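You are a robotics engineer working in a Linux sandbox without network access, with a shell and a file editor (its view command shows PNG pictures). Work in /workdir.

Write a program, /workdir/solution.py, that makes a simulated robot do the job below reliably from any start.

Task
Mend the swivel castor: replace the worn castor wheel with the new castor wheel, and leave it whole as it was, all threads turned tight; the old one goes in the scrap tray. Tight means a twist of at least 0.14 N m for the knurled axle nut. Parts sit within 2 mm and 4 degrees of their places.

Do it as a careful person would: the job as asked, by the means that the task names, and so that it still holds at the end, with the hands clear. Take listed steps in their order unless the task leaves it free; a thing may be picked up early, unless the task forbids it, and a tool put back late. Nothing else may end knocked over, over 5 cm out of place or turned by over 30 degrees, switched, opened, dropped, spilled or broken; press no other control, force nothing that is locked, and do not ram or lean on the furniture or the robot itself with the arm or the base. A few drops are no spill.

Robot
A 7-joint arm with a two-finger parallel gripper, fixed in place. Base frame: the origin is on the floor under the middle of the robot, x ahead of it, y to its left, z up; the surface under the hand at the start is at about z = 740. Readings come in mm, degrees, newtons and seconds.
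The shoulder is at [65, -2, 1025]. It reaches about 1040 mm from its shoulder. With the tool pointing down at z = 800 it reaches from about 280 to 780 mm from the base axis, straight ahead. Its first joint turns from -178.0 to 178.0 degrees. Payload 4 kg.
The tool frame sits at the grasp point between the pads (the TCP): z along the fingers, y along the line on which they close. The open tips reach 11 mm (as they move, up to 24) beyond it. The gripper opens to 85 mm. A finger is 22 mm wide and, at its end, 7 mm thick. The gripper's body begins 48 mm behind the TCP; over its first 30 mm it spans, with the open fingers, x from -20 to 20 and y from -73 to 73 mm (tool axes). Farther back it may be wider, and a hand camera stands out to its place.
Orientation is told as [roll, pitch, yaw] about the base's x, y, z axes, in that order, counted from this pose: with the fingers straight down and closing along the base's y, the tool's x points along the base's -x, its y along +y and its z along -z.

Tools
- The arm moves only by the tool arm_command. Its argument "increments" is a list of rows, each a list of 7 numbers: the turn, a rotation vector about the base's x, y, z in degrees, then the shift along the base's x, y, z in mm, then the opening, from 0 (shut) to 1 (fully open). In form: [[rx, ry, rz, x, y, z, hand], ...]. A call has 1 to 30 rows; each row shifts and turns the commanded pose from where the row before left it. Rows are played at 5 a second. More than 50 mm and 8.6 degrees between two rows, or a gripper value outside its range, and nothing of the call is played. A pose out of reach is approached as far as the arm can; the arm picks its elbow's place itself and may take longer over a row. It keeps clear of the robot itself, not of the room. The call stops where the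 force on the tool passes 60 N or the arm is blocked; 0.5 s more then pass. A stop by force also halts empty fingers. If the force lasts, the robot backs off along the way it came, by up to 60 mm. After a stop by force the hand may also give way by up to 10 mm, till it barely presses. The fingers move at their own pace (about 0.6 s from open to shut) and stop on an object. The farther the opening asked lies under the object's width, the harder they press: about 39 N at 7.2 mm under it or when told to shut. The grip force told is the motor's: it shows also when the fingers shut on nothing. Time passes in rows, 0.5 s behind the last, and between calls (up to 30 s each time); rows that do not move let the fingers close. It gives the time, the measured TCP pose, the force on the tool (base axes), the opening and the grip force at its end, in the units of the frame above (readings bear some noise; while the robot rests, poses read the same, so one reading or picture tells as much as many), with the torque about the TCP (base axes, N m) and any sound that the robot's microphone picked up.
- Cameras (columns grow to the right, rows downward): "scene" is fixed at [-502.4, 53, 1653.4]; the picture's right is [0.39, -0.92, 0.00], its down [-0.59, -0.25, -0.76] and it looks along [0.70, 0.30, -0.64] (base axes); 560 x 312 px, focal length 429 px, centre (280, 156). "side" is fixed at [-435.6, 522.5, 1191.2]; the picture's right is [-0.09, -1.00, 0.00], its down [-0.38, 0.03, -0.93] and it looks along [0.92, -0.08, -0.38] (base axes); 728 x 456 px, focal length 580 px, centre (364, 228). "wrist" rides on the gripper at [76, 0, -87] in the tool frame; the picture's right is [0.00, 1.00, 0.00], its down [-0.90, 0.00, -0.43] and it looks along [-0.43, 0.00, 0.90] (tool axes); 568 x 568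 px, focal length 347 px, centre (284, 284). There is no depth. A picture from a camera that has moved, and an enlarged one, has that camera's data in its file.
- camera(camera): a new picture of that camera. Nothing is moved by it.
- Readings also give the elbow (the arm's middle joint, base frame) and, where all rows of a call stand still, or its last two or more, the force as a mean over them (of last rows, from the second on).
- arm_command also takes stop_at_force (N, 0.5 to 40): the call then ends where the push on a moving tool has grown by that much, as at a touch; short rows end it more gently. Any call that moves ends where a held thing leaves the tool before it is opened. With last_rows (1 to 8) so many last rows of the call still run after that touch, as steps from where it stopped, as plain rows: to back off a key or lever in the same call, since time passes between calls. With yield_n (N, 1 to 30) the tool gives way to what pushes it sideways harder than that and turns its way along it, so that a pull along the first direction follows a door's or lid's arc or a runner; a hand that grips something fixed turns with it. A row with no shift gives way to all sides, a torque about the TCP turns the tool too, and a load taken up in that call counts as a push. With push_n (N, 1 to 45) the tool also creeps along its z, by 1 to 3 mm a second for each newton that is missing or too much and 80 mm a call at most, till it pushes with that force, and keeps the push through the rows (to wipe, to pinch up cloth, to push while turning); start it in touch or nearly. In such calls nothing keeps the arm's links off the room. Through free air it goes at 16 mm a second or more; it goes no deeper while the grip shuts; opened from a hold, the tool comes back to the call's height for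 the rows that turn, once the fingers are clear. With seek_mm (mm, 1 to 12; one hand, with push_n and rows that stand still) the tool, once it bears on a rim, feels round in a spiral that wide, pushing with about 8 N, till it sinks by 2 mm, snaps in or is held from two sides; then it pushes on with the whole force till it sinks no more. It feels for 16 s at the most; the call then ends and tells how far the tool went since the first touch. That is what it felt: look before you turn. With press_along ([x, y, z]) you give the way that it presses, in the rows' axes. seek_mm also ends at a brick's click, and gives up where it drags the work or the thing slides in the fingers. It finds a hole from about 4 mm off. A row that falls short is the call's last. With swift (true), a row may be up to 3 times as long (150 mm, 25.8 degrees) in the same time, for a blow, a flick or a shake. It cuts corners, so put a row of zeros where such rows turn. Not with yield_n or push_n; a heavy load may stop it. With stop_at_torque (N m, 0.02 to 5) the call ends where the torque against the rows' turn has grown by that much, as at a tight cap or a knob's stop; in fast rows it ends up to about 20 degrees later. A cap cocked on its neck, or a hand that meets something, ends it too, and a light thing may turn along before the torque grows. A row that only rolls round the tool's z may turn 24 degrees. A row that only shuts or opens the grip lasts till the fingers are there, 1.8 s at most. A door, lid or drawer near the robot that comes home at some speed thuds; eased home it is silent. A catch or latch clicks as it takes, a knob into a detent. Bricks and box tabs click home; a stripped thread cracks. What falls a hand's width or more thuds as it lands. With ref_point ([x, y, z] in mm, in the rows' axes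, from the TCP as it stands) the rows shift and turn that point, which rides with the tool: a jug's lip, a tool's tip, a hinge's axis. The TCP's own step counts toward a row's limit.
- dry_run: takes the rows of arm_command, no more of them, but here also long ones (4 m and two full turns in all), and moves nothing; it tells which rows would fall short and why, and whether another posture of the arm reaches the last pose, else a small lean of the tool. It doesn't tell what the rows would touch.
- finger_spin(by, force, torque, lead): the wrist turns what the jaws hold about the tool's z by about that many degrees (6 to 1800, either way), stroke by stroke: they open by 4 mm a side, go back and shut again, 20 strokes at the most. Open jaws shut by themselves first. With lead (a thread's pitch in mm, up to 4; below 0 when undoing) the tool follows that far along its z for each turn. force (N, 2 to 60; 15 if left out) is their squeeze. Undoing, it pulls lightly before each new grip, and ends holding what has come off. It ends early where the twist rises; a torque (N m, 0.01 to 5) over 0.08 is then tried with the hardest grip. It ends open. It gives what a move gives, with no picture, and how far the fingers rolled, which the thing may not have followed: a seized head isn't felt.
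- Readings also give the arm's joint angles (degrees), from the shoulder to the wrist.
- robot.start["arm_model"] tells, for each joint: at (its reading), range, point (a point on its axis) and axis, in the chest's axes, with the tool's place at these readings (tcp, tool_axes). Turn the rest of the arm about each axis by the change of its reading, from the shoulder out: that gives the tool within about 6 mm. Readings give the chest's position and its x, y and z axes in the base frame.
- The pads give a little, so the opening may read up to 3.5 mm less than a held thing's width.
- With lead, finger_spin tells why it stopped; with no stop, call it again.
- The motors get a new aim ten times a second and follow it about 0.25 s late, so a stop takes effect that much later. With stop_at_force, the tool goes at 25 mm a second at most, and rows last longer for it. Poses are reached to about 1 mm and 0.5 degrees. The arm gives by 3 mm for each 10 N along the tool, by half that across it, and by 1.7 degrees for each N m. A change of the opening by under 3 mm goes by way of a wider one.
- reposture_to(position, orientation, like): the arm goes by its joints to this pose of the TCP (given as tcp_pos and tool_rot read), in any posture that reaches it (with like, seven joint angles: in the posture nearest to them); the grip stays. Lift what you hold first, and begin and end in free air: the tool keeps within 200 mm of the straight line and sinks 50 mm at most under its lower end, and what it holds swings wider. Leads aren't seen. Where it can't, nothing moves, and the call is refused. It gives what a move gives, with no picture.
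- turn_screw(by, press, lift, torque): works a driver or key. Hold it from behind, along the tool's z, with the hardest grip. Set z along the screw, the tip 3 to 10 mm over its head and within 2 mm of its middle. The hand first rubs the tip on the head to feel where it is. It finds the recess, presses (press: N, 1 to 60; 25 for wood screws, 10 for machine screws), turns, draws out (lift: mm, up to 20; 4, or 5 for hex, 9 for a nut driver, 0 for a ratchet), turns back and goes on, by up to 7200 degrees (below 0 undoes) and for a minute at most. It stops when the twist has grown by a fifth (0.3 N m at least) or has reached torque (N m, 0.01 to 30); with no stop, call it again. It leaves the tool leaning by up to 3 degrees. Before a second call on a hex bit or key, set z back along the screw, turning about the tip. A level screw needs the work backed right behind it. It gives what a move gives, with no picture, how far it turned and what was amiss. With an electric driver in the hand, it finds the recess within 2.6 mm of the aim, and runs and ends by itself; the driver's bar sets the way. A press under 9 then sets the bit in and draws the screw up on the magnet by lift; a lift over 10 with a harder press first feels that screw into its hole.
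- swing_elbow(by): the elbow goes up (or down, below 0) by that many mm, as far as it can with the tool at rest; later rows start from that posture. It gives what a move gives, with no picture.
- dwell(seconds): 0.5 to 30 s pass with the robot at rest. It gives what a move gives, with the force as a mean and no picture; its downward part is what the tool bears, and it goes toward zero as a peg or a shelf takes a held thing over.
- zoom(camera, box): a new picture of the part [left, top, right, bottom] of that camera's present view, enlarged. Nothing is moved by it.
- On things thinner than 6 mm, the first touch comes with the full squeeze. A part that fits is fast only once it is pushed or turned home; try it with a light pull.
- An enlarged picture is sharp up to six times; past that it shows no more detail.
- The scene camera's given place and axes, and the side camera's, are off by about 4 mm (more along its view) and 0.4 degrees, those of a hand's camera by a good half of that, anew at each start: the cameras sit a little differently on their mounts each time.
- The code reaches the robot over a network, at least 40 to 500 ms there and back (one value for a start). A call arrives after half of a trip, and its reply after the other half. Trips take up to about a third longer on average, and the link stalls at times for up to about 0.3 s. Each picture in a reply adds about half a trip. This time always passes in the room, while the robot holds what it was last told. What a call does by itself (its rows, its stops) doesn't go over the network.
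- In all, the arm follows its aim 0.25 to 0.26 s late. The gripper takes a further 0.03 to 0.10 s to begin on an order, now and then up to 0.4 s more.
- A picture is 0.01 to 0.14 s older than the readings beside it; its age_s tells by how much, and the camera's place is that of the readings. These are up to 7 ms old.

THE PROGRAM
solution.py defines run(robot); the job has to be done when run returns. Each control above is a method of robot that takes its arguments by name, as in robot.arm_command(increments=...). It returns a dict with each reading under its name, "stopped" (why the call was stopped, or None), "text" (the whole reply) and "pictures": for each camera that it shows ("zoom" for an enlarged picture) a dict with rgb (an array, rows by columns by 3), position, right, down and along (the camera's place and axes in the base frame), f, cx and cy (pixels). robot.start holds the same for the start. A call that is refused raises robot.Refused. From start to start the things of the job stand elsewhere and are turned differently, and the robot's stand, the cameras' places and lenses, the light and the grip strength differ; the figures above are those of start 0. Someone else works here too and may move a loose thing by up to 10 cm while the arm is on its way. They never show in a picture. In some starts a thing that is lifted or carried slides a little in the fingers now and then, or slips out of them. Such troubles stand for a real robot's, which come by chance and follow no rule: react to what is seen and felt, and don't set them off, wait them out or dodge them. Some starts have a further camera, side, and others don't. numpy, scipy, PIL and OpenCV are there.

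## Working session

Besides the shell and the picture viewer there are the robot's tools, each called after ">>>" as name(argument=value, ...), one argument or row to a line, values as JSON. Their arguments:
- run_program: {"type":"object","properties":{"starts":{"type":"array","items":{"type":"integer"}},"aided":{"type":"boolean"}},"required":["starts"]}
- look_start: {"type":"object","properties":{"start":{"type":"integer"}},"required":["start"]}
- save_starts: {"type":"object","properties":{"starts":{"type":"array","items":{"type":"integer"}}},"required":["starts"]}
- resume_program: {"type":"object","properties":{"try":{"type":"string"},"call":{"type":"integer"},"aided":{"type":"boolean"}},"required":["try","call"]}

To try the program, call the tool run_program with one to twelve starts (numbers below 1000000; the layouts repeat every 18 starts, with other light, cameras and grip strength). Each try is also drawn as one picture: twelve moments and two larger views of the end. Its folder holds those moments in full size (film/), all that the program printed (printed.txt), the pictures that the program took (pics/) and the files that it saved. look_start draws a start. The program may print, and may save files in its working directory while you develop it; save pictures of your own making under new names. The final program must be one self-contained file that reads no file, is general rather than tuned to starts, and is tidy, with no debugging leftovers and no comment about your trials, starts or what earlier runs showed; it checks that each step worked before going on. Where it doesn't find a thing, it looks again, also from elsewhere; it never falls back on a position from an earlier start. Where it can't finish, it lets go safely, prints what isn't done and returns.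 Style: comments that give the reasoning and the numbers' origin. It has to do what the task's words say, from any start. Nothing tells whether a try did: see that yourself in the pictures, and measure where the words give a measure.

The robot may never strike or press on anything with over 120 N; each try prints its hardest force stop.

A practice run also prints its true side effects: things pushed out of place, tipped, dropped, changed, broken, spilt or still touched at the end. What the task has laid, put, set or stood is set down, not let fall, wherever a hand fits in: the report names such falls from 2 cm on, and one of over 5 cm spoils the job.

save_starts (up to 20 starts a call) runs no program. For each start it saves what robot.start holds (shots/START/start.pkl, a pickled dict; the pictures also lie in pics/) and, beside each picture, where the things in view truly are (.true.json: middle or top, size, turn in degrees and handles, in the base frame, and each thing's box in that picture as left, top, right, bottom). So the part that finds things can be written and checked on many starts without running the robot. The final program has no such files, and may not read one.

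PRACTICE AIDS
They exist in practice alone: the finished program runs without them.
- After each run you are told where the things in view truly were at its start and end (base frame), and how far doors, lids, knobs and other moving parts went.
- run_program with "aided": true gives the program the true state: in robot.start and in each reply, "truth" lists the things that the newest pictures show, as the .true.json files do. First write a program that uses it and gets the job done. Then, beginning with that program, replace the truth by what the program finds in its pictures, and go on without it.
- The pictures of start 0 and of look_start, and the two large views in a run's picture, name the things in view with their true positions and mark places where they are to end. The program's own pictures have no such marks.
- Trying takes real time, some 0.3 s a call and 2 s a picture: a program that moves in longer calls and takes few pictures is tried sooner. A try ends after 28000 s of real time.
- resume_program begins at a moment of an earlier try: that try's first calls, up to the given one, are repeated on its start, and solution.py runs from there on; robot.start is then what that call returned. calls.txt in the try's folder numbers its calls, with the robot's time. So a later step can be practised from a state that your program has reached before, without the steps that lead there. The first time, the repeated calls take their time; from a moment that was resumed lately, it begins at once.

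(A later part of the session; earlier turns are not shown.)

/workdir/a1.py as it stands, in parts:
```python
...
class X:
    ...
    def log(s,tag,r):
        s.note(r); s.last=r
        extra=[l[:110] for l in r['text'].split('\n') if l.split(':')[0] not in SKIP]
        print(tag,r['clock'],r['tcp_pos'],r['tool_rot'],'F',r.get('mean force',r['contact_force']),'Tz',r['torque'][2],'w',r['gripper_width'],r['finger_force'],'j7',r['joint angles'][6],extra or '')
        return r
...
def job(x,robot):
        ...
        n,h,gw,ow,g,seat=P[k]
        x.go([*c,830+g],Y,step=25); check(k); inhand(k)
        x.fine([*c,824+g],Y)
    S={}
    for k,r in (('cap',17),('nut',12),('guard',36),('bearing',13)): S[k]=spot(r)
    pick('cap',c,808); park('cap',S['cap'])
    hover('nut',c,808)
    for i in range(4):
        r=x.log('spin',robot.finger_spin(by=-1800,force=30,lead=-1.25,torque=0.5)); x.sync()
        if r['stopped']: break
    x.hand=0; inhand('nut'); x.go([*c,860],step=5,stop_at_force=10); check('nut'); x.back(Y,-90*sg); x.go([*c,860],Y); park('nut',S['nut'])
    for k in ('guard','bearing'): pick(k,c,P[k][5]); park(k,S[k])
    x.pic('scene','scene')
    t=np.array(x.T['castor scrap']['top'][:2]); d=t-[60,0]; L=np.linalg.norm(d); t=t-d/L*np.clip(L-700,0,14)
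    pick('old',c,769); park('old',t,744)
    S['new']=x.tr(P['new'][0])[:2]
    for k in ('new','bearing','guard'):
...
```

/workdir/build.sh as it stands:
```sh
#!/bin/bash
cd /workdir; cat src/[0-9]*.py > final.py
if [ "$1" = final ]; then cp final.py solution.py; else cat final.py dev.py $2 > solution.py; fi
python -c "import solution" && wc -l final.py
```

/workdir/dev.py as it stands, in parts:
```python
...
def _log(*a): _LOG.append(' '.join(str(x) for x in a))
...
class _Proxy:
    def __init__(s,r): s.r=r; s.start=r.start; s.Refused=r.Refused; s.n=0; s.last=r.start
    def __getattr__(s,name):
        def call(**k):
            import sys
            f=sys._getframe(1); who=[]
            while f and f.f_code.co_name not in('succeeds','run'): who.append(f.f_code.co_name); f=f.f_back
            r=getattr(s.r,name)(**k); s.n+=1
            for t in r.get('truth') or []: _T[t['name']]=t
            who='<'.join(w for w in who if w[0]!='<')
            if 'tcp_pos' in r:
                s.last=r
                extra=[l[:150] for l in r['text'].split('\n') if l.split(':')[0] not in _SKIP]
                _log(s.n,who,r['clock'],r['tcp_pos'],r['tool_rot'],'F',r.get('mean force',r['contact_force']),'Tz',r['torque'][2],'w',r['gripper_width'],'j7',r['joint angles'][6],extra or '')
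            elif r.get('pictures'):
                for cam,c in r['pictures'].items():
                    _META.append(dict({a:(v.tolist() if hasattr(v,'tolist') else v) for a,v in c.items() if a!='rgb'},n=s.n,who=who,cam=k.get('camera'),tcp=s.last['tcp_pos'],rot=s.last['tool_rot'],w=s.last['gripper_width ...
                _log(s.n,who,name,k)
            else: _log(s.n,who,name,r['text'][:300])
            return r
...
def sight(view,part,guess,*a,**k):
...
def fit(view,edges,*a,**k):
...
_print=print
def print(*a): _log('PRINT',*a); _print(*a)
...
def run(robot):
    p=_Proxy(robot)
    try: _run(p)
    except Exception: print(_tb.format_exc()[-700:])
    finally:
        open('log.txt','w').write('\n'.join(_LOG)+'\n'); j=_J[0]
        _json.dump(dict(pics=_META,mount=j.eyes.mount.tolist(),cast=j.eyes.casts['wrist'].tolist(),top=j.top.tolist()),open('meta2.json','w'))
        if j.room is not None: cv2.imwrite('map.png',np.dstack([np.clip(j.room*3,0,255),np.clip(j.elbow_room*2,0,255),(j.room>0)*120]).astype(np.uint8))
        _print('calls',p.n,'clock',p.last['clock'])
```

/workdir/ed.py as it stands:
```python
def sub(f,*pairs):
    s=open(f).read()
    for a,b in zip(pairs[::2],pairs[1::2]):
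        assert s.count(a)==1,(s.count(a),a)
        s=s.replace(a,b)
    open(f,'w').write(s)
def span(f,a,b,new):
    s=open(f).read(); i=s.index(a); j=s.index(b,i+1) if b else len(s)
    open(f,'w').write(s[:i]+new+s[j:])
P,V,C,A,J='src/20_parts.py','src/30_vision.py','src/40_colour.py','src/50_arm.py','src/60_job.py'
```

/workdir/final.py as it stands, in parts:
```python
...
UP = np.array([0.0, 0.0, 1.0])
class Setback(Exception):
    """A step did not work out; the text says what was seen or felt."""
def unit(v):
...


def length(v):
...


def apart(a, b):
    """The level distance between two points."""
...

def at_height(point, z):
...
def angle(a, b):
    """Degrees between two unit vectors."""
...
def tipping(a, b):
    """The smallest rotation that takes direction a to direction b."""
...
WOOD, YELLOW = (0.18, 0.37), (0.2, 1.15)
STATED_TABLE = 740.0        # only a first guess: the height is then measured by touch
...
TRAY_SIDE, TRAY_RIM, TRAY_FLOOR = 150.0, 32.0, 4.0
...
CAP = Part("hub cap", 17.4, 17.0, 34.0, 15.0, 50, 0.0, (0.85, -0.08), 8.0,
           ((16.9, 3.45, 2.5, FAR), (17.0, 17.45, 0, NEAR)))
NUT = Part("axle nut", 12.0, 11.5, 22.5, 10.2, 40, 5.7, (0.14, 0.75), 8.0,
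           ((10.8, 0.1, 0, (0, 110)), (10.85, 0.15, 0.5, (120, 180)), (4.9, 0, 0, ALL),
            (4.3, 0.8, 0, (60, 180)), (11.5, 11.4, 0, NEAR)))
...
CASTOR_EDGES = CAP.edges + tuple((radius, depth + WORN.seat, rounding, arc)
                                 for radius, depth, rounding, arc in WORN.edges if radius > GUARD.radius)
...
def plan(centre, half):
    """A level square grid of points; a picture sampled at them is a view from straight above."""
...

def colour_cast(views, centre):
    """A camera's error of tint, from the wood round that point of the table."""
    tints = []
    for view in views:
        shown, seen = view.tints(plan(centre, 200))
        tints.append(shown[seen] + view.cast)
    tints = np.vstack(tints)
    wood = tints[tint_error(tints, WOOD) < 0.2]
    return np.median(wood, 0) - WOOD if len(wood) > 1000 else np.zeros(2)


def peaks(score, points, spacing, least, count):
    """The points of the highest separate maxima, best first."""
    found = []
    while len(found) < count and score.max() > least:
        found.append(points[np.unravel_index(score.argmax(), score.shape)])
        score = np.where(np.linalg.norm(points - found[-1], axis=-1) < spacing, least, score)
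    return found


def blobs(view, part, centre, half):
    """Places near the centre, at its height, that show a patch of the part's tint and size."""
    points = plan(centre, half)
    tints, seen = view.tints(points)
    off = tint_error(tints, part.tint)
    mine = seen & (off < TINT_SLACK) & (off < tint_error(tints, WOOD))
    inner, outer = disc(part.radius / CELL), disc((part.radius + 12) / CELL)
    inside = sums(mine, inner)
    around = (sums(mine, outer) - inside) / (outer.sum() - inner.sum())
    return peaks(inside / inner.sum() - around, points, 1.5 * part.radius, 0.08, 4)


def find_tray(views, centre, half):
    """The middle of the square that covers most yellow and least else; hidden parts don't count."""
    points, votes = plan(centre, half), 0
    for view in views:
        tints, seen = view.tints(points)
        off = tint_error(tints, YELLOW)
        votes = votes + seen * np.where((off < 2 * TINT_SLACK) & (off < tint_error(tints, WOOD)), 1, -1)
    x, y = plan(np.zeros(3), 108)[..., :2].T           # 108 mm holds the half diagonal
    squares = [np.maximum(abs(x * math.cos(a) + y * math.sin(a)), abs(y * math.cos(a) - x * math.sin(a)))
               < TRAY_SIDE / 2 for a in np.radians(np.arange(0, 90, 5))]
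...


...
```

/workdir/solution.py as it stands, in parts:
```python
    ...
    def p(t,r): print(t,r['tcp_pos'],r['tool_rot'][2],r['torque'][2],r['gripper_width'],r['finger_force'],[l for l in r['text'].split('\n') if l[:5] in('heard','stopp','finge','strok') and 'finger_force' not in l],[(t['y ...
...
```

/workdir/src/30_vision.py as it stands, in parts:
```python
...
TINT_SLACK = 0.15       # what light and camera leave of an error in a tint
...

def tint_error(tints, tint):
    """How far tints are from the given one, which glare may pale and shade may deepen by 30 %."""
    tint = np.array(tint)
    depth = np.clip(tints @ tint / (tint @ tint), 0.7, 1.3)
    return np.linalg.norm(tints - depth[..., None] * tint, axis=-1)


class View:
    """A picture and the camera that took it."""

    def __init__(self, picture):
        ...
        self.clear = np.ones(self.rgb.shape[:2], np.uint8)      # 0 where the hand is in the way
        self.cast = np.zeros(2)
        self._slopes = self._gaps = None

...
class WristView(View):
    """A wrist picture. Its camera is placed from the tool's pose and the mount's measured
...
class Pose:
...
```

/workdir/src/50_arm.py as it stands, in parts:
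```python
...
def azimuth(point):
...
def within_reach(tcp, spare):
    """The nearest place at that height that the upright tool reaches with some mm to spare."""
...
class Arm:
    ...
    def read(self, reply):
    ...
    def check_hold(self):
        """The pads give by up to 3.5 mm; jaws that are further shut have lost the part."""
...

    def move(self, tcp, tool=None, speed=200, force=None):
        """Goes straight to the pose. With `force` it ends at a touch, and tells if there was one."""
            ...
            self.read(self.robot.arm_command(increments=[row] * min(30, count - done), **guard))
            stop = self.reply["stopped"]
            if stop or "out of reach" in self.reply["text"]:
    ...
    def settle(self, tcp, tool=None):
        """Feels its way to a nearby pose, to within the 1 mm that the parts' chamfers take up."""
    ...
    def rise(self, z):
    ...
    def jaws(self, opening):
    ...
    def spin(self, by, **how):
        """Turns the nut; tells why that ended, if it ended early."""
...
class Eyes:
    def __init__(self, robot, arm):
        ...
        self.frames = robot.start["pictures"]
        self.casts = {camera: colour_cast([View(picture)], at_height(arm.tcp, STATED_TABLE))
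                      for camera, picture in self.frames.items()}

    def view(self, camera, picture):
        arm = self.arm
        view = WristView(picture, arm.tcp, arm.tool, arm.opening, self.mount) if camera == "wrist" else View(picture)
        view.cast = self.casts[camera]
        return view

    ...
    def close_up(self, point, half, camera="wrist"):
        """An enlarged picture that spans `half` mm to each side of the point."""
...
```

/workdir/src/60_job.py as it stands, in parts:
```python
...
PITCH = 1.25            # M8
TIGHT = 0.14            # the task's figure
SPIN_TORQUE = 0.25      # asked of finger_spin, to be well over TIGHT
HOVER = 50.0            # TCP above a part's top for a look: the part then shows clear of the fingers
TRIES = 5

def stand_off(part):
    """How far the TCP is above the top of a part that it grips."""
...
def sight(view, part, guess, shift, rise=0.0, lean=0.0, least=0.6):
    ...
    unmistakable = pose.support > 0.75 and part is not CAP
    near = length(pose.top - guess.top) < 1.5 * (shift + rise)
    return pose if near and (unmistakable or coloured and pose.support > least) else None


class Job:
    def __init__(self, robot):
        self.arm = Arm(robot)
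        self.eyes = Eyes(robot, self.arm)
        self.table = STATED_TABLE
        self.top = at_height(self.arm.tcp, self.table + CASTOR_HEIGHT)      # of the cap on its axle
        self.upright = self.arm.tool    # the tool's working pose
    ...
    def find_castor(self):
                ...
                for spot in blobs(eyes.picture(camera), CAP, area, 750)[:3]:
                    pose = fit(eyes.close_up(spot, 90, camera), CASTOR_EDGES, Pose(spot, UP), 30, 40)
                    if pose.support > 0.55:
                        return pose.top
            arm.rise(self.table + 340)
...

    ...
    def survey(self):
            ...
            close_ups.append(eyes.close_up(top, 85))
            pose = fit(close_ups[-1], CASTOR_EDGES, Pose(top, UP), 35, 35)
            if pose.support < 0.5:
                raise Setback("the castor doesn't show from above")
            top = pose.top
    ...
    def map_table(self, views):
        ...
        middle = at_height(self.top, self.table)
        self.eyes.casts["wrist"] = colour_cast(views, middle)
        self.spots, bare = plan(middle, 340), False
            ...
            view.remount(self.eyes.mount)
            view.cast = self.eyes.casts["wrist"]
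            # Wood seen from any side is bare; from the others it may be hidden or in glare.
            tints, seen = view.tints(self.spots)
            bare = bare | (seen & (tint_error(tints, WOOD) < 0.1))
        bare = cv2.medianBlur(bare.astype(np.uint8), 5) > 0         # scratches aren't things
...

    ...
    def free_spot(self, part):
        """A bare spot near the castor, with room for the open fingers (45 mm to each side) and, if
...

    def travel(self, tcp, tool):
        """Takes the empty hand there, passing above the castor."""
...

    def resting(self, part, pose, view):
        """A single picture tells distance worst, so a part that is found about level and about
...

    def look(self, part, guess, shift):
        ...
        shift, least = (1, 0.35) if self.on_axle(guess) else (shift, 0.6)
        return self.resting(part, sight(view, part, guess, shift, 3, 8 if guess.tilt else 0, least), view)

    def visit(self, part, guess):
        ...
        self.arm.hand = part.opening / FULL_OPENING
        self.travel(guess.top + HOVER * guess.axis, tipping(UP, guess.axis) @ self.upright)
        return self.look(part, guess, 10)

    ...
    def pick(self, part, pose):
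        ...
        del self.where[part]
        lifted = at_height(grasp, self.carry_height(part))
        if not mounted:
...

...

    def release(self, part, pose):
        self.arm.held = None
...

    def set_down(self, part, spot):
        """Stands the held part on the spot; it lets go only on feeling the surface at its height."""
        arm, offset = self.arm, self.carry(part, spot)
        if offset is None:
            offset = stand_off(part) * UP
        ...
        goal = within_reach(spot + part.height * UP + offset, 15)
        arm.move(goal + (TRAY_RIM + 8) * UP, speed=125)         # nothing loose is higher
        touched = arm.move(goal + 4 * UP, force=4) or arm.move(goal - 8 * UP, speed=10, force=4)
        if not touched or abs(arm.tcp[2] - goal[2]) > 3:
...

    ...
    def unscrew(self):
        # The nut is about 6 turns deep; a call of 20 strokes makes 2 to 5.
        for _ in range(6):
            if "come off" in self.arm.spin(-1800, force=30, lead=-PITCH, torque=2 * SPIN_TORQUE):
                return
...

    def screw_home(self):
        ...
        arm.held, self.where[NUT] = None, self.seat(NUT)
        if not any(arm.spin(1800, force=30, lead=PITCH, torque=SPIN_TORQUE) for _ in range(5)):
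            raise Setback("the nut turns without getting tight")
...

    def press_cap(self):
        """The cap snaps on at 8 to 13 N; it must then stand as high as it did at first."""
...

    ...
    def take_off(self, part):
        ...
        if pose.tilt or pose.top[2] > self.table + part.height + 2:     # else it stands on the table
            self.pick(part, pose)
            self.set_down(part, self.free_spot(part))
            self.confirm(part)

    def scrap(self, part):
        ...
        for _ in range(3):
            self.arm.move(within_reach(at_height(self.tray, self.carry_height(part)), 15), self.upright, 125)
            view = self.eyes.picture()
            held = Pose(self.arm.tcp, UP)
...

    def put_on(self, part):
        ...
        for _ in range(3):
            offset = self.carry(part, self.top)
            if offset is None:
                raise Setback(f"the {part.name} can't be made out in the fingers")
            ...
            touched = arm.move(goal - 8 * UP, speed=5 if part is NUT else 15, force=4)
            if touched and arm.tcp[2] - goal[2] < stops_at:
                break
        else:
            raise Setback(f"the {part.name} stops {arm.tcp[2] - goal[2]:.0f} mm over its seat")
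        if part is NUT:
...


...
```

```bash
cd /workdir && python - <<'E'
from ed import *
span(V,"def tint_error(","class View",'''def tint_error(tints, tint):
    """How far tints are from the given one, which glare may pale and shade may deepen by 30 %.
    Strong tints vary more than greys do, so their errors count less."""
    tint = np.array(tint)
    depth = np.clip(tints @ tint / (tint @ tint), 0.7, 1.3)
    return np.linalg.norm(tints - depth[..., None] * tint, axis=-1) / (1 + length(tint))


''')
span(C,"def colour_cast(","def peaks(",'''def colour_cast(views, centre):
    """A camera's error of tint. Round the castor, wood is what shows most."""
    samples = [view.tints(plan(centre, 160)) for view in views]
    tints = np.vstack([tints[seen] + view.cast for view, (tints, seen) in zip(views, samples)])
    wood = np.median(tints, 0)
    for _ in range(3):
        wood = np.median(tints[np.linalg.norm(tints - wood, axis=1) < TINT_SLACK], 0)
    return wood - WOOD


''')
sub(C,"(off < 2 * TINT_SLACK)","(off < TINT_SLACK)")
sub(A,'''        self.casts = {camera: colour_cast([View(picture)], at_height(arm.tcp, STATED_TABLE))
                      for camera, picture in self.frames.items()}
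''','''        self.cast = np.zeros(2)
''','''        arm = self.arm
        view = WristView(picture, arm.tcp, arm.tool, arm.opening, self.mount) if camera == "wrist" else View(picture)
        view.cast = self.casts[camera]
''','''        if camera != "wrist":
            return View(picture)
        view = WristView(picture, self.arm.tcp, self.arm.tool, self.arm.opening, self.mount)
        view.cast = self.cast
''')
span(A,"    def move(","            stop = self.reply",'''    def rows(self, start, end, speed):
        """The rows for a straight move between two poses, each a TCP and a tool orientation."""
        shift = end[0] - start[0]
        turn = Rotation.from_matrix(end[1] @ start[1].T).as_rotvec(degrees=True)
        if abs(turn[2]) > 30 and abs(self.last_joint + turn[2] - azimuth(end[0]) + azimuth(start[0])) > 180:
            turn *= 1 - 360 / length(turn)          # the short way would pass the last joint's stop
        count = max(1, math.ceil(5 * length(shift) / speed), math.ceil(length(turn) / 8))
        return [[float(v) for v in (*turn / count, *shift / count, self.hand)]] * count

    def move(self, tcp, tool=None, speed=200, force=None, over=None):
        """Goes to the pose: straight, or up to the height `over`, across and down. With `force` it
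        goes slowly, ends at a touch and tells if there was one."""
        tool = self.aim_tool if tool is None else tool
        path = [(self.aim, self.aim_tool), (tcp, tool)]
        if over is not None and apart(self.aim, tcp) > 20:
            # Each corner comes twice, for a row of rest that keeps the arm from cutting it.
            corners = [(within_reach(at_height(p, max(p[2], over)), 5), r) for p, r in path]
            path[1:1] = [corners[0], corners[0], corners[1], corners[1]]
        speed, guard = (min(speed, 25), {"stop_at_force": force}) if force else (speed, {})
        rows = [row for leg in zip(path, path[1:]) for row in self.rows(*leg, speed)]
        for done in range(0, len(rows), 30):
            self.read(self.robot.arm_command(increments=rows[done:done + 30], **guard))
''')
span(J,"    def travel(","    def resting(","")
sub(J,"self.travel(guess.top + HOVER * guess.axis, tipping(UP, guess.axis) @ self.upright)",
"self.arm.move(guess.top + HOVER * guess.axis, tipping(UP, guess.axis) @ self.upright, over=self.top[2] + 45)",
'''self.eyes.casts["wrist"] = colour''','self.eyes.cast = colour','view.cast = self.eyes.casts["wrist"]','view.cast = self.eyes.cast',
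"tint_error(tints, WOOD) < 0.1)","tint_error(tints, WOOD) < TINT_SLACK / 2)",
'''                    pose = fit(eyes.close_up(spot, 90, camera), CASTOR_EDGES, Pose(spot, UP), 30, 40)
                    if pose.support > 0.55:
''','''                    pose = sight_castor(eyes.close_up(spot, 90, camera), spot)
                    if pose:
''','''            pose = fit(close_ups[-1], CASTOR_EDGES, Pose(top, UP), 35, 35)
            if pose.support < 0.5:
''','''            pose = sight_castor(close_ups[-1], top)
            if not pose:
''','''    near = length(pose.top - guess.top) < 1.5 * (shift + rise)
    return pose if near and (unmistakable or coloured and pose.support > least) else None
''','''    near = length(pose.top - guess.top) < 1.5 * (shift + rise)
    facing = angle(pose.axis, unit(view.place - pose.top)) < 70       # edge-on circles fit any line
    return pose if near and facing and (unmistakable or coloured and pose.support > least) else None


def sight_castor(view, top):
    """The whole castor, cap and all, within the 35 mm by which a fixed camera may misplace it."""
    pose = fit(view, CASTOR_EDGES, Pose(top, UP), 35, 35)
    return pose if pose.support > 0.5 and sight(view, CAP, pose, 2, least=0.3) else None
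''',
'''        return self.resting(part, sight(view, part, guess, shift, 3, 8 if guess.tilt else 0, least), view)
''','''        poses = [sight(view, part, guess, shift, 3, 8 if guess.tilt else 0, least)]
        if not guess.tilt:
            poses.append(sight(view, part, guess, shift, least=max(least, 0.85 * poses[0].support if poses[0] else 0)))
        return self.resting(part, poses[-1] or poses[0], view)
''')
span(J,"        lifted = at_height(grasp","    def release(",'''        if mounted:
            stuck = arm.move(at_height(grasp, self.carry_height(part)), self.upright, force=25)
        else:
            stuck = arm.move(grasp + 10 * UP, force=25)
        if stuck:
            arm.move(grasp, force=5)
            self.release(part, pose)
            raise Setback(f"the {part.name} doesn't come free")

    def carry_height(self, part):
        """TCP height at which the held part clears the axle even if it hangs askew by 10 degrees."""
        return self.top[2] + 0.17 * part.radius + part.height + stand_off(part)

    def carry(self, part, foot):
        """Takes the held part, no higher than needed, to where its underside is at that point."""
        tcp = within_reach(foot + (part.height + stand_off(part)) * UP, 15)
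        self.arm.move(tcp, self.upright, speed=150, over=self.carry_height(part))

    def gauge(self, part):
        """Sees how the held part sits in the fingers and turns it level if it has slid.
        Returns the step from its top to the TCP, or None if it can't be made out."""
        arm = self.arm
        for _ in range(3):
            guess = Pose(arm.tcp + stand_off(part) * arm.tool[:, 2], -arm.tool[:, 2])
            view = self.eyes.close_up(guess.top, min(part.radius, 30) + 14)
            arm.check_hold()
            pose = sight(view, part, guess, 3, 4, 5, least=0.7) or sight(view, part, guess, 8, 10, 30)
            if not pose:
                return None
            if pose.tilt < 2.5:
                return arm.tcp - pose.top
            level = tipping(pose.axis, UP)
            arm.settle(pose.top + level @ (arm.tcp - pose.top), level @ arm.tool)
        return None

''')
sub(J,'''        arm, offset = self.arm, self.carry(part, spot)
''','''        self.carry(part, spot + LOW * UP)
        arm, offset = self.arm, self.gauge(part)
''','''        arm.move(goal + (TRAY_RIM + 8) * UP, speed=125)         # nothing loose is higher
''','',"TRIES = 5","LOW = 38.0              # a part this high over the table clears the tray's rim and all loose parts\nTRIES = 5",
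'''            self.pick(part, pose)
            self.set_down(part, self.free_spot(part))
''','''            spot = self.free_spot(part)
            self.pick(part, pose)
            self.set_down(part, spot)
''','''            self.arm.move(within_reach(at_height(self.tray, self.carry_height(part)), 15), self.upright, 125)
''','''            self.carry(part, at_height(self.tray, self.table + TRAY_FLOOR + LOW))
''','''            offset = self.carry(part, self.top)
''','''            self.carry(part, self.top + 0.17 * part.radius * UP)
            offset = self.gauge(part)
''','''            if touched and arm.tcp[2] - goal[2] < stops_at:
                break
''','''            proud = arm.tcp[2] - goal[2]
            if touched and proud < stops_at:
                break
            arm.move(at_height(arm.aim, self.carry_height(part)), force=25)
''',"stops {arm.tcp[2] - goal[2]:.0f} mm","stops {proud:.0f} mm",
"SPIN_TORQUE = 0.25      # asked of finger_spin, to be well over TIGHT","SURELY_TIGHT = 0.2      # TIGHT and three times the noise of a torque reading",
"torque=2 * SPIN_TORQUE","torque=0.5")
span(J,"        if not any(arm.spin(1800","    def press_cap(",'''        rolled = 0
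        for _ in range(5):
            stop = arm.spin(1800, force=30, lead=PITCH, torque=1.25 * TIGHT)
            rolled += arm.reply.get("fingers rolled", 0)
            if stop or rolled > 360 * (THREAD_TURNS + 1):      # a weak grip slips before it stops
                break
        # The rest is done by hand, in steps that add at most 0.25 N m. Weak fingers slip round
        # the nut and bite once in 30 degrees, so the steps may have to go that far.
        arm.jaws(0)
        twists = [0.0]
        while twists[-1] < SURELY_TIGHT and len(twists) < 100:
            twists.append(arm.twist(0.4))
        arm.jaws(NUT.opening)
        arm.rise(self.top[2] + 40)
        twist = twists[-1] if twists[-1] >= SURELY_TIGHT else np.convolve(twists, np.ones(3) / 3).max()
        if twist < TIGHT:
            raise Setback(f"the nut holds only {twist:.2f} N m")
        print(f"The nut holds {twist:.2f} N m.")

''')
sub(J,"TIGHT = 0.14 ","THREAD_TURNS = 6.3      # from the thread's start to the nut's seat\nTIGHT = 0.14 ",
"# The nut is about 6 turns deep; a call of 20 strokes makes 2 to 5.","# A call of finger_spin makes two to three turns.")
sub('dev.py',"'w',r['gripper_width'],","'w',r['gripper_width'],r['finger_force'],","j.eyes.casts['wrist']","j.eyes.cast",
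"_print('calls',p.n,'clock',p.last['clock'])","_print('calls',p.n,'clock',p.last['clock'],'grip',p.ff)","s.n=0;","s.n=0; s.ff=0;","                s.last=r\n","                s.last=r; s.ff=max(s.ff,r['finger_force'])\n                if name=='finger_spin' and s.n<130: _log('      keys',list(r))\n")
E
./build.sh
```

```text
1061 final.py
```

```bash
cd /workdir && ls && cat build.sh && wc -l src/* && cat src/00_doc.py src/10_head.py src/20_parts.py
```

```text
L.sh
a1.py
build.sh
cal.pkl
dev.py
ds.py
e1.py
e2.py
e3.py
e4.py
e5.py
e6.py
ed.py
final.py
model.pkl
mont.py
pics
runs
shots
solution.py
src
start0
t1.py
t10.py
t11.py
t12.py
t2.py
t3.py
t4.py
t5.py
t6.py
t7.py
t8.py
t9.py
v0.py
xlib.py
#!/bin/bash
cd /workdir; cat src/[0-9]*.py > final.py
if [ "$1" = final ]; then cp final.py solution.py; else cat final.py dev.py $2 > solution.py; fi
python -c "import solution" && wc -l final.py
   13 src/00_doc.py
   46 src/10_head.py
   51 src/20_parts.py
  238 src/30_vision.py
   68 src/40_colour.py
  186 src/50_arm.py
  459 src/60_job.py
 1061 total
"""Mends the swivel castor: the worn wheel goes to the scrap tray, the new one takes its place.

The castor lies on its side with the axle upright, so its parts form a stack: wheel, bearing,
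thread guard, knurled nut, hub cap. They come off from the top, wait on bare spots of the table
and go back in reverse order.

Colour only tells where to look. Poses come from fitting the parts' circular edges to enlarged
wrist pictures, after the wrist camera has been calibrated on the cap. Every step begins by
looking for its part and ends with a check, so a step that goes wrong (a part was moved, slid or
fell) is simply begun again.

Units are mm, degrees, N and N m; positions are in the base frame.
"""
import math
from dataclasses import dataclass, replace

import cv2
import numpy as np
from scipy.optimize import least_squares
from scipy.spatial.transform import Rotation

UP = np.array([0.0, 0.0, 1.0])


class Setback(Exception):
    """A step did not work out; the text says what was seen or felt."""


def unit(v):
    return v / np.maximum(np.linalg.norm(v, axis=-1, keepdims=True), 1e-9)


def length(v):
    return float(np.linalg.norm(v))


def apart(a, b):
    """The level distance between two points."""
    return length(a[:2] - b[:2])


def at_height(point, z):
    return np.array([point[0], point[1], z])


def angle(a, b):
    """Degrees between two unit vectors."""
    return math.degrees(math.atan2(length(np.cross(a, b)), a @ b))


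def rotation(vector):
    return Rotation.from_rotvec(vector, degrees=True).as_matrix()


def tipping(a, b):
    """The smallest rotation that takes direction a to direction b."""
    return rotation(unit(np.cross(a, b)) * angle(a, b))


# ---------------------------------------------------------------------------- the things

# Sizes are the things' own dimensions, measured in calibrated wrist pictures and by touch.
# A tint is (log red/green, log green/blue), which does not depend on brightness.
WOOD, YELLOW = (0.18, 0.37), (0.2, 1.15)
STATED_TABLE = 740.0        # only a first guess: the height is then measured by touch
CASTOR_HEIGHT = 85.8        # from the table to the top of the cap
AXLE_TIP = 6.5              # below the top of the cap
TRAY_SIDE, TRAY_RIM, TRAY_FLOOR = 150.0, 32.0, 4.0

# An edge is (radius, depth below the part's top, radius of its rounding, visible arc). Arcs are
# bearings from the side that faces the camera: a wall's foot shows only on the near side, and a
# rounded rim makes a sharp outline only on the far side.
ALL, NEAR, FAR = (0, 180), (0, 55), (90, 180)


@dataclass(frozen=True)
class Part:
    name: str
    height: float
    radius: float
    width: float        # of the collar that is gripped
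    bite: float         # how far the tips go down that collar: 1 to 2 mm short of its foot
    opening: float      # of the jaws on their way down
    seat: float         # depth of its top below the cap's top when all is assembled
    tint: tuple
    face: float         # the radius at which its top shows that tint
    edges: tuple


CAP = Part("hub cap", 17.4, 17.0, 34.0, 15.0, 50, 0.0, (0.85, -0.08), 8.0,
           ((16.9, 3.45, 2.5, FAR), (17.0, 17.45, 0, NEAR)))
NUT = Part("axle nut", 12.0, 11.5, 22.5, 10.2, 40, 5.7, (0.14, 0.75), 8.0,
           ((10.8, 0.1, 0, (0, 110)), (10.85, 0.15, 0.5, (120, 180)), (4.9, 0, 0, ALL),
            (4.3, 0.8, 0, (60, 180)), (11.5, 11.4, 0, NEAR)))
GUARD = Part("thread guard", 10.0, 36.0, 35.0, 6.0, 50, 17.9, (0.01, 0.04), 11.0,
             ((4.5, 0.4, 0, ALL), (17.4, 1.25, 1, FAR), (17.4, 7.8, 0, NEAR),
              (35.8, 9.8, 0, NEAR), (35.6, 8.3, 0, FAR)))
BEARING = Part("bearing", 13.0, 13.0, 26.0, 7.0, 42, 20.8, (0.62, 0.52), 9.5,
               ((12.3, 0, 0, (0, 110)), (12.9, 0.75, 0, ALL), (10.9, 0, 0, ALL), (8.15, 0, 0, ALL),
                (6.4, 0.6, 0, ALL), (12.9, 7.5, 0, NEAR)))
NEW = Part("new wheel", 28.0, 50.5, 34.5, 10.2, 44, 28.7, (0.01, 0.05), 14.0,
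           ((16.9, 0, 0, ALL), (11.3, 0, 0, ALL), (10.3, 1, 0, ALL), (17.4, 11, 0, NEAR),
            (36.8, 0.2, 0, ALL), (39.8, 0.2, 0, ALL), (49.7, 6.5, 6, FAR), (49.7, 21.5, 6, NEAR)))
WORN = replace(NEW, name="worn wheel", tint=(0.08, 0.14))

# The whole castor shows its cap, and the wheel's rim and tyre outside the guard.
CASTOR_EDGES = CAP.edges + tuple((radius, depth + WORN.seat, rounding, arc)
                                 for radius, depth, rounding, arc in WORN.edges if radius > GUARD.radius)
```

```bash
cd /workdir && cat src/30_vision.py src/40_colour.py
```

```text
# ---------------------------------------------------------------------------- pictures

# The wrist camera in the tool frame, as stated: its place, and right/down/along as columns.
WRIST_PLACE = np.array([75.7, 0.0, -86.5])
WRIST_AXES = np.array([[0.0, 1.0, 0.0], [-0.9032, 0.0, -0.4292], [-0.4292, 0.0, 0.9032]]).T
EDGE_BINS = 8           # edge directions that are told apart
CELL = 2.0              # mm per cell of a plan
TINT_SLACK = 0.15       # what light and camera leave of an error in a tint


def tip_reach(opening):
    """How far the finger tips reach beyond the TCP. They ride on parallel links; links
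    of 57.5 mm give the stated 11 mm when open and 24 mm when shut."""
    return math.sqrt(57.5 ** 2 - (opening / 2 - 5.5) ** 2) - 33.45


def tint_error(tints, tint):
    """How far tints are from the given one, which glare may pale and shade may deepen by 30 %.
    Strong tints vary more than greys do, so their errors count less."""
    tint = np.array(tint)
    depth = np.clip(tints @ tint / (tint @ tint), 0.7, 1.3)
    return np.linalg.norm(tints - depth[..., None] * tint, axis=-1) / (1 + length(tint))


class View:
    """A picture and the camera that took it."""

    def __init__(self, picture):
        self.rgb = np.asarray(picture["rgb"], np.uint8)
        self.f = float(picture["f"])
        self.centre = np.array([picture["cx"], picture["cy"]], float)
        self.place = np.array(picture["position"], float)
        self.axes = np.array([picture["right"], picture["down"], picture["along"]], float).T
        self.clear = np.ones(self.rgb.shape[:2], np.uint8)      # 0 where the hand is in the way
        self.cast = np.zeros(2)
        self._slopes = self._gaps = None

    def project(self, points):
        local = (points - self.place) @ self.axes
        return self.centre + self.f * local[..., :2] / np.maximum(local[..., 2:], 1.0)

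    def scale(self, point):
        """Pixels per mm at that point."""
        return self.f / max((point - self.place) @ self.axes[:, 2], 1.0)

    def pixels(self, uv):
        """Rows and columns of picture points, and which of them can be seen."""
        height, width = self.clear.shape
        u, v = np.rint(uv[..., 0]).astype(int), np.rint(uv[..., 1]).astype(int)
        col, row = np.clip(u, 2, width - 3), np.clip(v, 2, height - 3)
        return row, col, (u == col) & (v == row) & (self.clear[row, col] > 0)

    def hide(self, points):
        """Marks the convex body with these corners as being in the way."""
        cv2.fillConvexPoly(self.clear, cv2.convexHull(self.project(points).astype(np.int32)), 0)

    def tints(self, points):
        """The tints that show at these points, and which of the points can be seen."""
        row, col, seen = self.pixels(self.project(points))
        tone = np.log(cv2.GaussianBlur(self.rgb.astype(np.float32), (0, 0), 0.8)[row, col] + 8)
        return tone[..., :2] - tone[..., 1:] - self.cast, seen

    def slopes(self):
        """Gradients of log colour (an edge in shade counts like one in light), and the least
        slope that stands out from the grain."""
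        if self._slopes is None:
            tone = cv2.GaussianBlur(np.log(self.rgb.astype(np.float32) + 25), (0, 0), 1.2)
            gx, gy = cv2.Sobel(tone, -1, 1, 0) / 8, cv2.Sobel(tone, -1, 0, 1) / 8
            grain = np.percentile(np.sqrt((gx ** 2 + gy ** 2).sum(-1)), 35)
            self._slopes = gx, gy, max(0.010, 3 * float(grain))
        return self._slopes

    def gaps(self):
        """For each direction, every pixel's distance to the next edge of about that direction."""
        if self._gaps is None:
            gx, gy, least = self.slopes()
            edges = cv2.Canny((gx * 1e4).astype(np.int16), (gy * 1e4).astype(np.int16),
                              least * 6e3, least * 1e4, L2gradient=True) > 0
            across = np.arctan2(2 * (gx * gy).sum(-1), (gx ** 2 - gy ** 2).sum(-1)) / 2
            self._gaps = np.empty((EDGE_BINS,) + edges.shape, np.float32)
            for k in range(EDGE_BINS):
                alike = np.abs(np.sin(across - k * math.pi / EDGE_BINS)) < 0.4
                others = ~(edges & alike & (self.clear > 0))
                self._gaps[k] = cv2.distanceTransform(others.astype(np.uint8), cv2.DIST_L2, 3)
        return self._gaps

    def snap(self, uv, normal, reach):
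        """Moves points along their normals to a strong, near edge; tells which found one."""
        gx, gy, least = self.slopes()
        steps = np.arange(-reach - 0.5, reach + 0.75, 0.5)
        grid = (uv[:, None] + steps[:, None] * normal[:, None]).astype(np.float32)
        gx, gy = (cv2.remap(g, grid, None, cv2.INTER_LINEAR) for g in (gx, gy))
        nx, ny = normal[:, None, :1], normal[:, None, 1:]
        slope = np.linalg.norm(gx * nx + gy * ny, axis=-1)
        askew = np.linalg.norm(gx * ny - gy * nx, axis=-1)[:, 1:-1]
        mid = slope[:, 1:-1]
        peak = (mid >= slope[:, :-2]) & (mid > slope[:, 2:]) & (mid > least) & (askew < 0.5 * mid)
        merit = peak * np.sqrt(mid) * np.exp(-0.5 * (steps[1:-1] / (0.6 * reach)) ** 2)
        each, best = np.arange(len(uv)), merit.argmax(1)
        a, b, c = (slope[each, best + k] for k in range(3))
        shift = steps[best + 1] + 0.25 * (a - c) / np.minimum(a - 2 * b + c, -1e-9)
        found = (merit[each, best] > 0) & self.pixels(uv)[2]
        return uv + np.where(found, shift, 0)[:, None] * normal, found


class WristView(View):
    """A wrist picture. Its camera is placed from the tool's pose and the mount's measured
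    error, because the place given with the picture is a few mm off."""

    def __init__(self, picture, tcp, tool, opening, mount):
        super().__init__(picture)
        self.tcp, self.tool, self.stated_f = tcp, tool, self.f
        self.remount(mount)
        # Blocks round a finger's pad, its links and the palm: (x, inner y, outer y, z) at each end.
        half, tip = opening / 2, tip_reach(opening)
        blocks = [[(11.3, half, half + 8.5, tip - 0.5), (11.3, half, half + 8.5, tip - 38)],
                  [(9, half + 7, half + 16, tip - 7), (9, half + 7, half + 17, tip - 38)],
                  [(14, half + 9, half + 26, tip - 34), (20, half + 4, half + 42, tip - 55),
                   (20, 22, 75, -52)],
                  [(21, 0, 75, -50), (38, 0, 75, -78)]]
        for side in (-1, 1):
            for block in blocks:
                corners = np.array([(sx * x, side * y, z) for x, inner, outer, z in block
                                    for sx in (-1, 1) for y in (inner, outer)])
                self.hide(tcp + corners @ tool.T)

    def remount(self, mount):
        """mount: the camera's shift (mm) and turn (degrees) from its stated place, in tool axes,
        and the error of its focal length (per cent)."""
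        self.f = self.stated_f * (1 + mount[6] / 100)
        self.place = self.tcp + self.tool @ (WRIST_PLACE + mount[:3])
        self.axes = self.tool @ rotation(mount[3:6]) @ WRIST_AXES


# ---------------------------------------------------------------------------- poses from edges

@dataclass
class Pose:
    top: np.ndarray         # the middle of the part's upper face
    axis: np.ndarray        # the normal of that face
    support: float = 0.0    # the share of the part's visible edges that the picture bears out

    @property
    def tilt(self):
        return angle(self.axis, UP)


def edge_points(edges, step):
    """Rows of (radius, depth, rounding, bearing), every `step` degrees along the edges."""
    return np.array([(radius, depth, rounding, math.radians(bearing))
                     for radius, depth, rounding, (first, last) in edges
                     for bearing in np.arange(step / 2 - 180, 180, step)
                     if first <= abs(bearing) <= last])


def outline(view, points, top, axis):
    """Where edge points show in the picture, and their normals there, for one pose or many."""
    radius, depth, rounding, bearing = (column[:, None] for column in points.T)
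    top, axis = top[..., None, :], axis[..., None, :]
    aside = unit(np.cross(axis, view.place - top))
    near = np.cross(aside, axis)
    along = np.cos(bearing) * aside - np.sin(bearing) * near
    spot = top + (radius - rounding) * (np.cos(bearing) * near + np.sin(bearing) * aside) - depth * axis
    # A rounded edge shows where the line of sight grazes it.
    spot = spot + rounding * unit(np.cross(along, view.place - spot))
    uv = view.project(spot)
    run = unit(view.project(spot + 0.1 * along) - uv)
    return uv, np.stack([-run[..., 1], run[..., 0]], -1)


def misfit(view, points, tops, axes, slack):
    """For each pose: 0 if all its edges lie on the picture's, 1 if none is within `slack` pixels."""
    uv, normal = outline(view, points, tops, axes)
    row, col, seen = view.pixels(uv)
    direction = np.rint(np.arctan2(normal[..., 1], normal[..., 0]) * EDGE_BINS / math.pi)
    gap = view.gaps()[direction.astype(int) % EDGE_BINS, row, col]
    return np.where(seen, np.minimum(gap / slack, 1), 0.5).mean(-1)


def polish(view, edges, pose, freedoms):
    """Least squares on sub-pixel edges. Of x, y, z and two tilts, the first `freedoms` may change."""
    points = edge_points(edges, 4)
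    sideways = np.linalg.svd(pose.axis[None])[2][1:]

    def posed(x):
        x = np.pad(x, (0, 5 - freedoms))
        return pose.top + x[:3], unit(pose.axis + np.radians(x[3:]) @ sideways)

    def errors(x):
        return ((outline(view, points, *posed(x))[0] - target) * normal).sum(1)[found]

    x, scale = np.zeros(freedoms), view.scale(pose.top)
    for reach in (0.6, 0.4, 0.3):
        uv, normal = outline(view, points, *posed(x))
        target, found = view.snap(uv, normal, max(2.0, reach * scale))
        if found.sum() < 20:
            return Pose(pose.top, pose.axis)
        x = least_squares(errors, x, loss="cauchy", f_scale=0.7).x
    hits = np.sum(np.abs(errors(x)) < max(0.9, 0.15 * scale))
    return Pose(*posed(x), hits / max(view.pixels(uv)[2].sum(), 0.5 * len(points)))


def fit(view, edges, guess, shift, rise=0.0, lean=0.0):
    """The pose that best explains the picture's edges: up to `shift` mm beside the guess, `rise`
    mm along the line of sight and `lean` degrees off its axis. Random poses are scored and
    the best ones bred in ever finer steps, since concentric edges give many false optima."""
    rng = np.random.default_rng(0)
    points, scale, level = edge_points(edges, 15), view.scale(guess.top), not (rise or lean)
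    sight = unit(view.place - guess.top)

    def vary(tops, axes, copies, shift, rise, lean):
        count = (len(tops), copies)
        move = rng.uniform(-1, 1, count + (3,)) * [shift, shift, 0]
        move += rng.uniform(-rise, rise, count + (1,)) * sight
        tip = rng.uniform(-1, 1, count + (3,)) * math.tan(math.radians(lean))
        move[:, 0] = tip[:, 0] = 0                  # the parent stays in the race
        return tops[:, None] + move, unit(axes[:, None] + np.cross(tip, axes[:, None]))

    size = points[:, 0].max()
    slack = max(1.2, shift / 10) if level else max(2.0, size / 10)
    tops, axes = (a[0] for a in vary(guess.top[None], guess.axis[None],
                                     1500 if level else 4000, shift, rise, lean))
    cost = misfit(view, points, tops, axes, slack * scale)
    for keep in (12, 6, 3) if level else (40, 28, 18, 12, 8, 6, 5):
        best = np.argsort(cost)[:keep]
        # Steps in depth and lean that move the outline about as far as the sideways steps do.
        step = 0.6 * slack
        tops, axes = vary(tops[best], axes[best], 40, step, min(rise, step * view.f / scale / size),
                          min(lean, math.degrees(1.5 * step / size)))
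        cost = misfit(view, points, tops, axes, max(slack * scale, 2.0))
        each, best = np.arange(keep), cost.argmin(1)
        tops, axes, cost = tops[each, best], axes[each, best], cost[each, best]
        slack *= 0.55 if level else 0.72
    freedoms = 5 if lean else 3 if rise else 2
    poses = [polish(view, edges, Pose(tops[k], axes[k]), freedoms) for k in np.argsort(cost)[:3]]
    return max(poses, key=lambda pose: pose.support)


# ---------------------------------------------------------------------------- places from colour

def disc(radius):
    span = np.arange(-int(radius), int(radius) + 1)
    return (np.hypot(*np.meshgrid(span, span)) <= radius).astype(np.float32)


def sums(values, kernel):
    return cv2.filter2D(values.astype(np.float32), -1, kernel, borderType=cv2.BORDER_CONSTANT)


def plan(centre, half):
    """A level square grid of points; a picture sampled at them is a view from straight above."""
    span = np.arange(-half, half + 1, CELL)
    return centre + np.dstack([*np.meshgrid(span, span), np.zeros((len(span), len(span)))])


def colour_cast(views, centre):
    """A camera's error of tint. Round the castor, wood is what shows most."""
    samples = [view.tints(plan(centre, 160)) for view in views]
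    tints = np.vstack([tints[seen] + view.cast for view, (tints, seen) in zip(views, samples)])
    wood = np.median(tints, 0)
    for _ in range(3):
        wood = np.median(tints[np.linalg.norm(tints - wood, axis=1) < TINT_SLACK], 0)
    return wood - WOOD


def peaks(score, points, spacing, least, count):
    """The points of the highest separate maxima, best first."""
    found = []
    while len(found) < count and score.max() > least:
        found.append(points[np.unravel_index(score.argmax(), score.shape)])
        score = np.where(np.linalg.norm(points - found[-1], axis=-1) < spacing, least, score)
    return found


def blobs(view, part, centre, half):
    """Places near the centre, at its height, that show a patch of the part's tint and size."""
    points = plan(centre, half)
    tints, seen = view.tints(points)
    off = tint_error(tints, part.tint)
    mine = seen & (off < TINT_SLACK) & (off < tint_error(tints, WOOD))
    inner, outer = disc(part.radius / CELL), disc((part.radius + 12) / CELL)
    inside = sums(mine, inner)
    around = (sums(mine, outer) - inside) / (outer.sum() - inner.sum())
    return peaks(inside / inner.sum() - around, points, 1.5 * part.radius, 0.08, 4)


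def find_tray(views, centre, half):
    """The middle of the square that covers most yellow and least else; hidden parts don't count."""
    points, votes = plan(centre, half), 0
    for view in views:
        tints, seen = view.tints(points)
        off = tint_error(tints, YELLOW)
        votes = votes + seen * np.where((off < TINT_SLACK) & (off < tint_error(tints, WOOD)), 1, -1)
    x, y = plan(np.zeros(3), 108)[..., :2].T           # 108 mm holds the half diagonal
    squares = [np.maximum(abs(x * math.cos(a) + y * math.sin(a)), abs(y * math.cos(a) - x * math.sin(a)))
               < TRAY_SIDE / 2 for a in np.radians(np.arange(0, 90, 5))]
    score = np.max([sums(np.sign(votes), square / square.sum()) for square in squares], axis=0)
    found = peaks(score, points, TRAY_SIDE, 0.15, 1)
    return found[0] if found else None


def clearance(free):
    """Each plan cell's distance to the next cell that isn't free."""
    return cv2.distanceTransform(np.pad(free, 1).astype(np.uint8), cv2.DIST_L2, 5)[1:-1, 1:-1] * CELL
```

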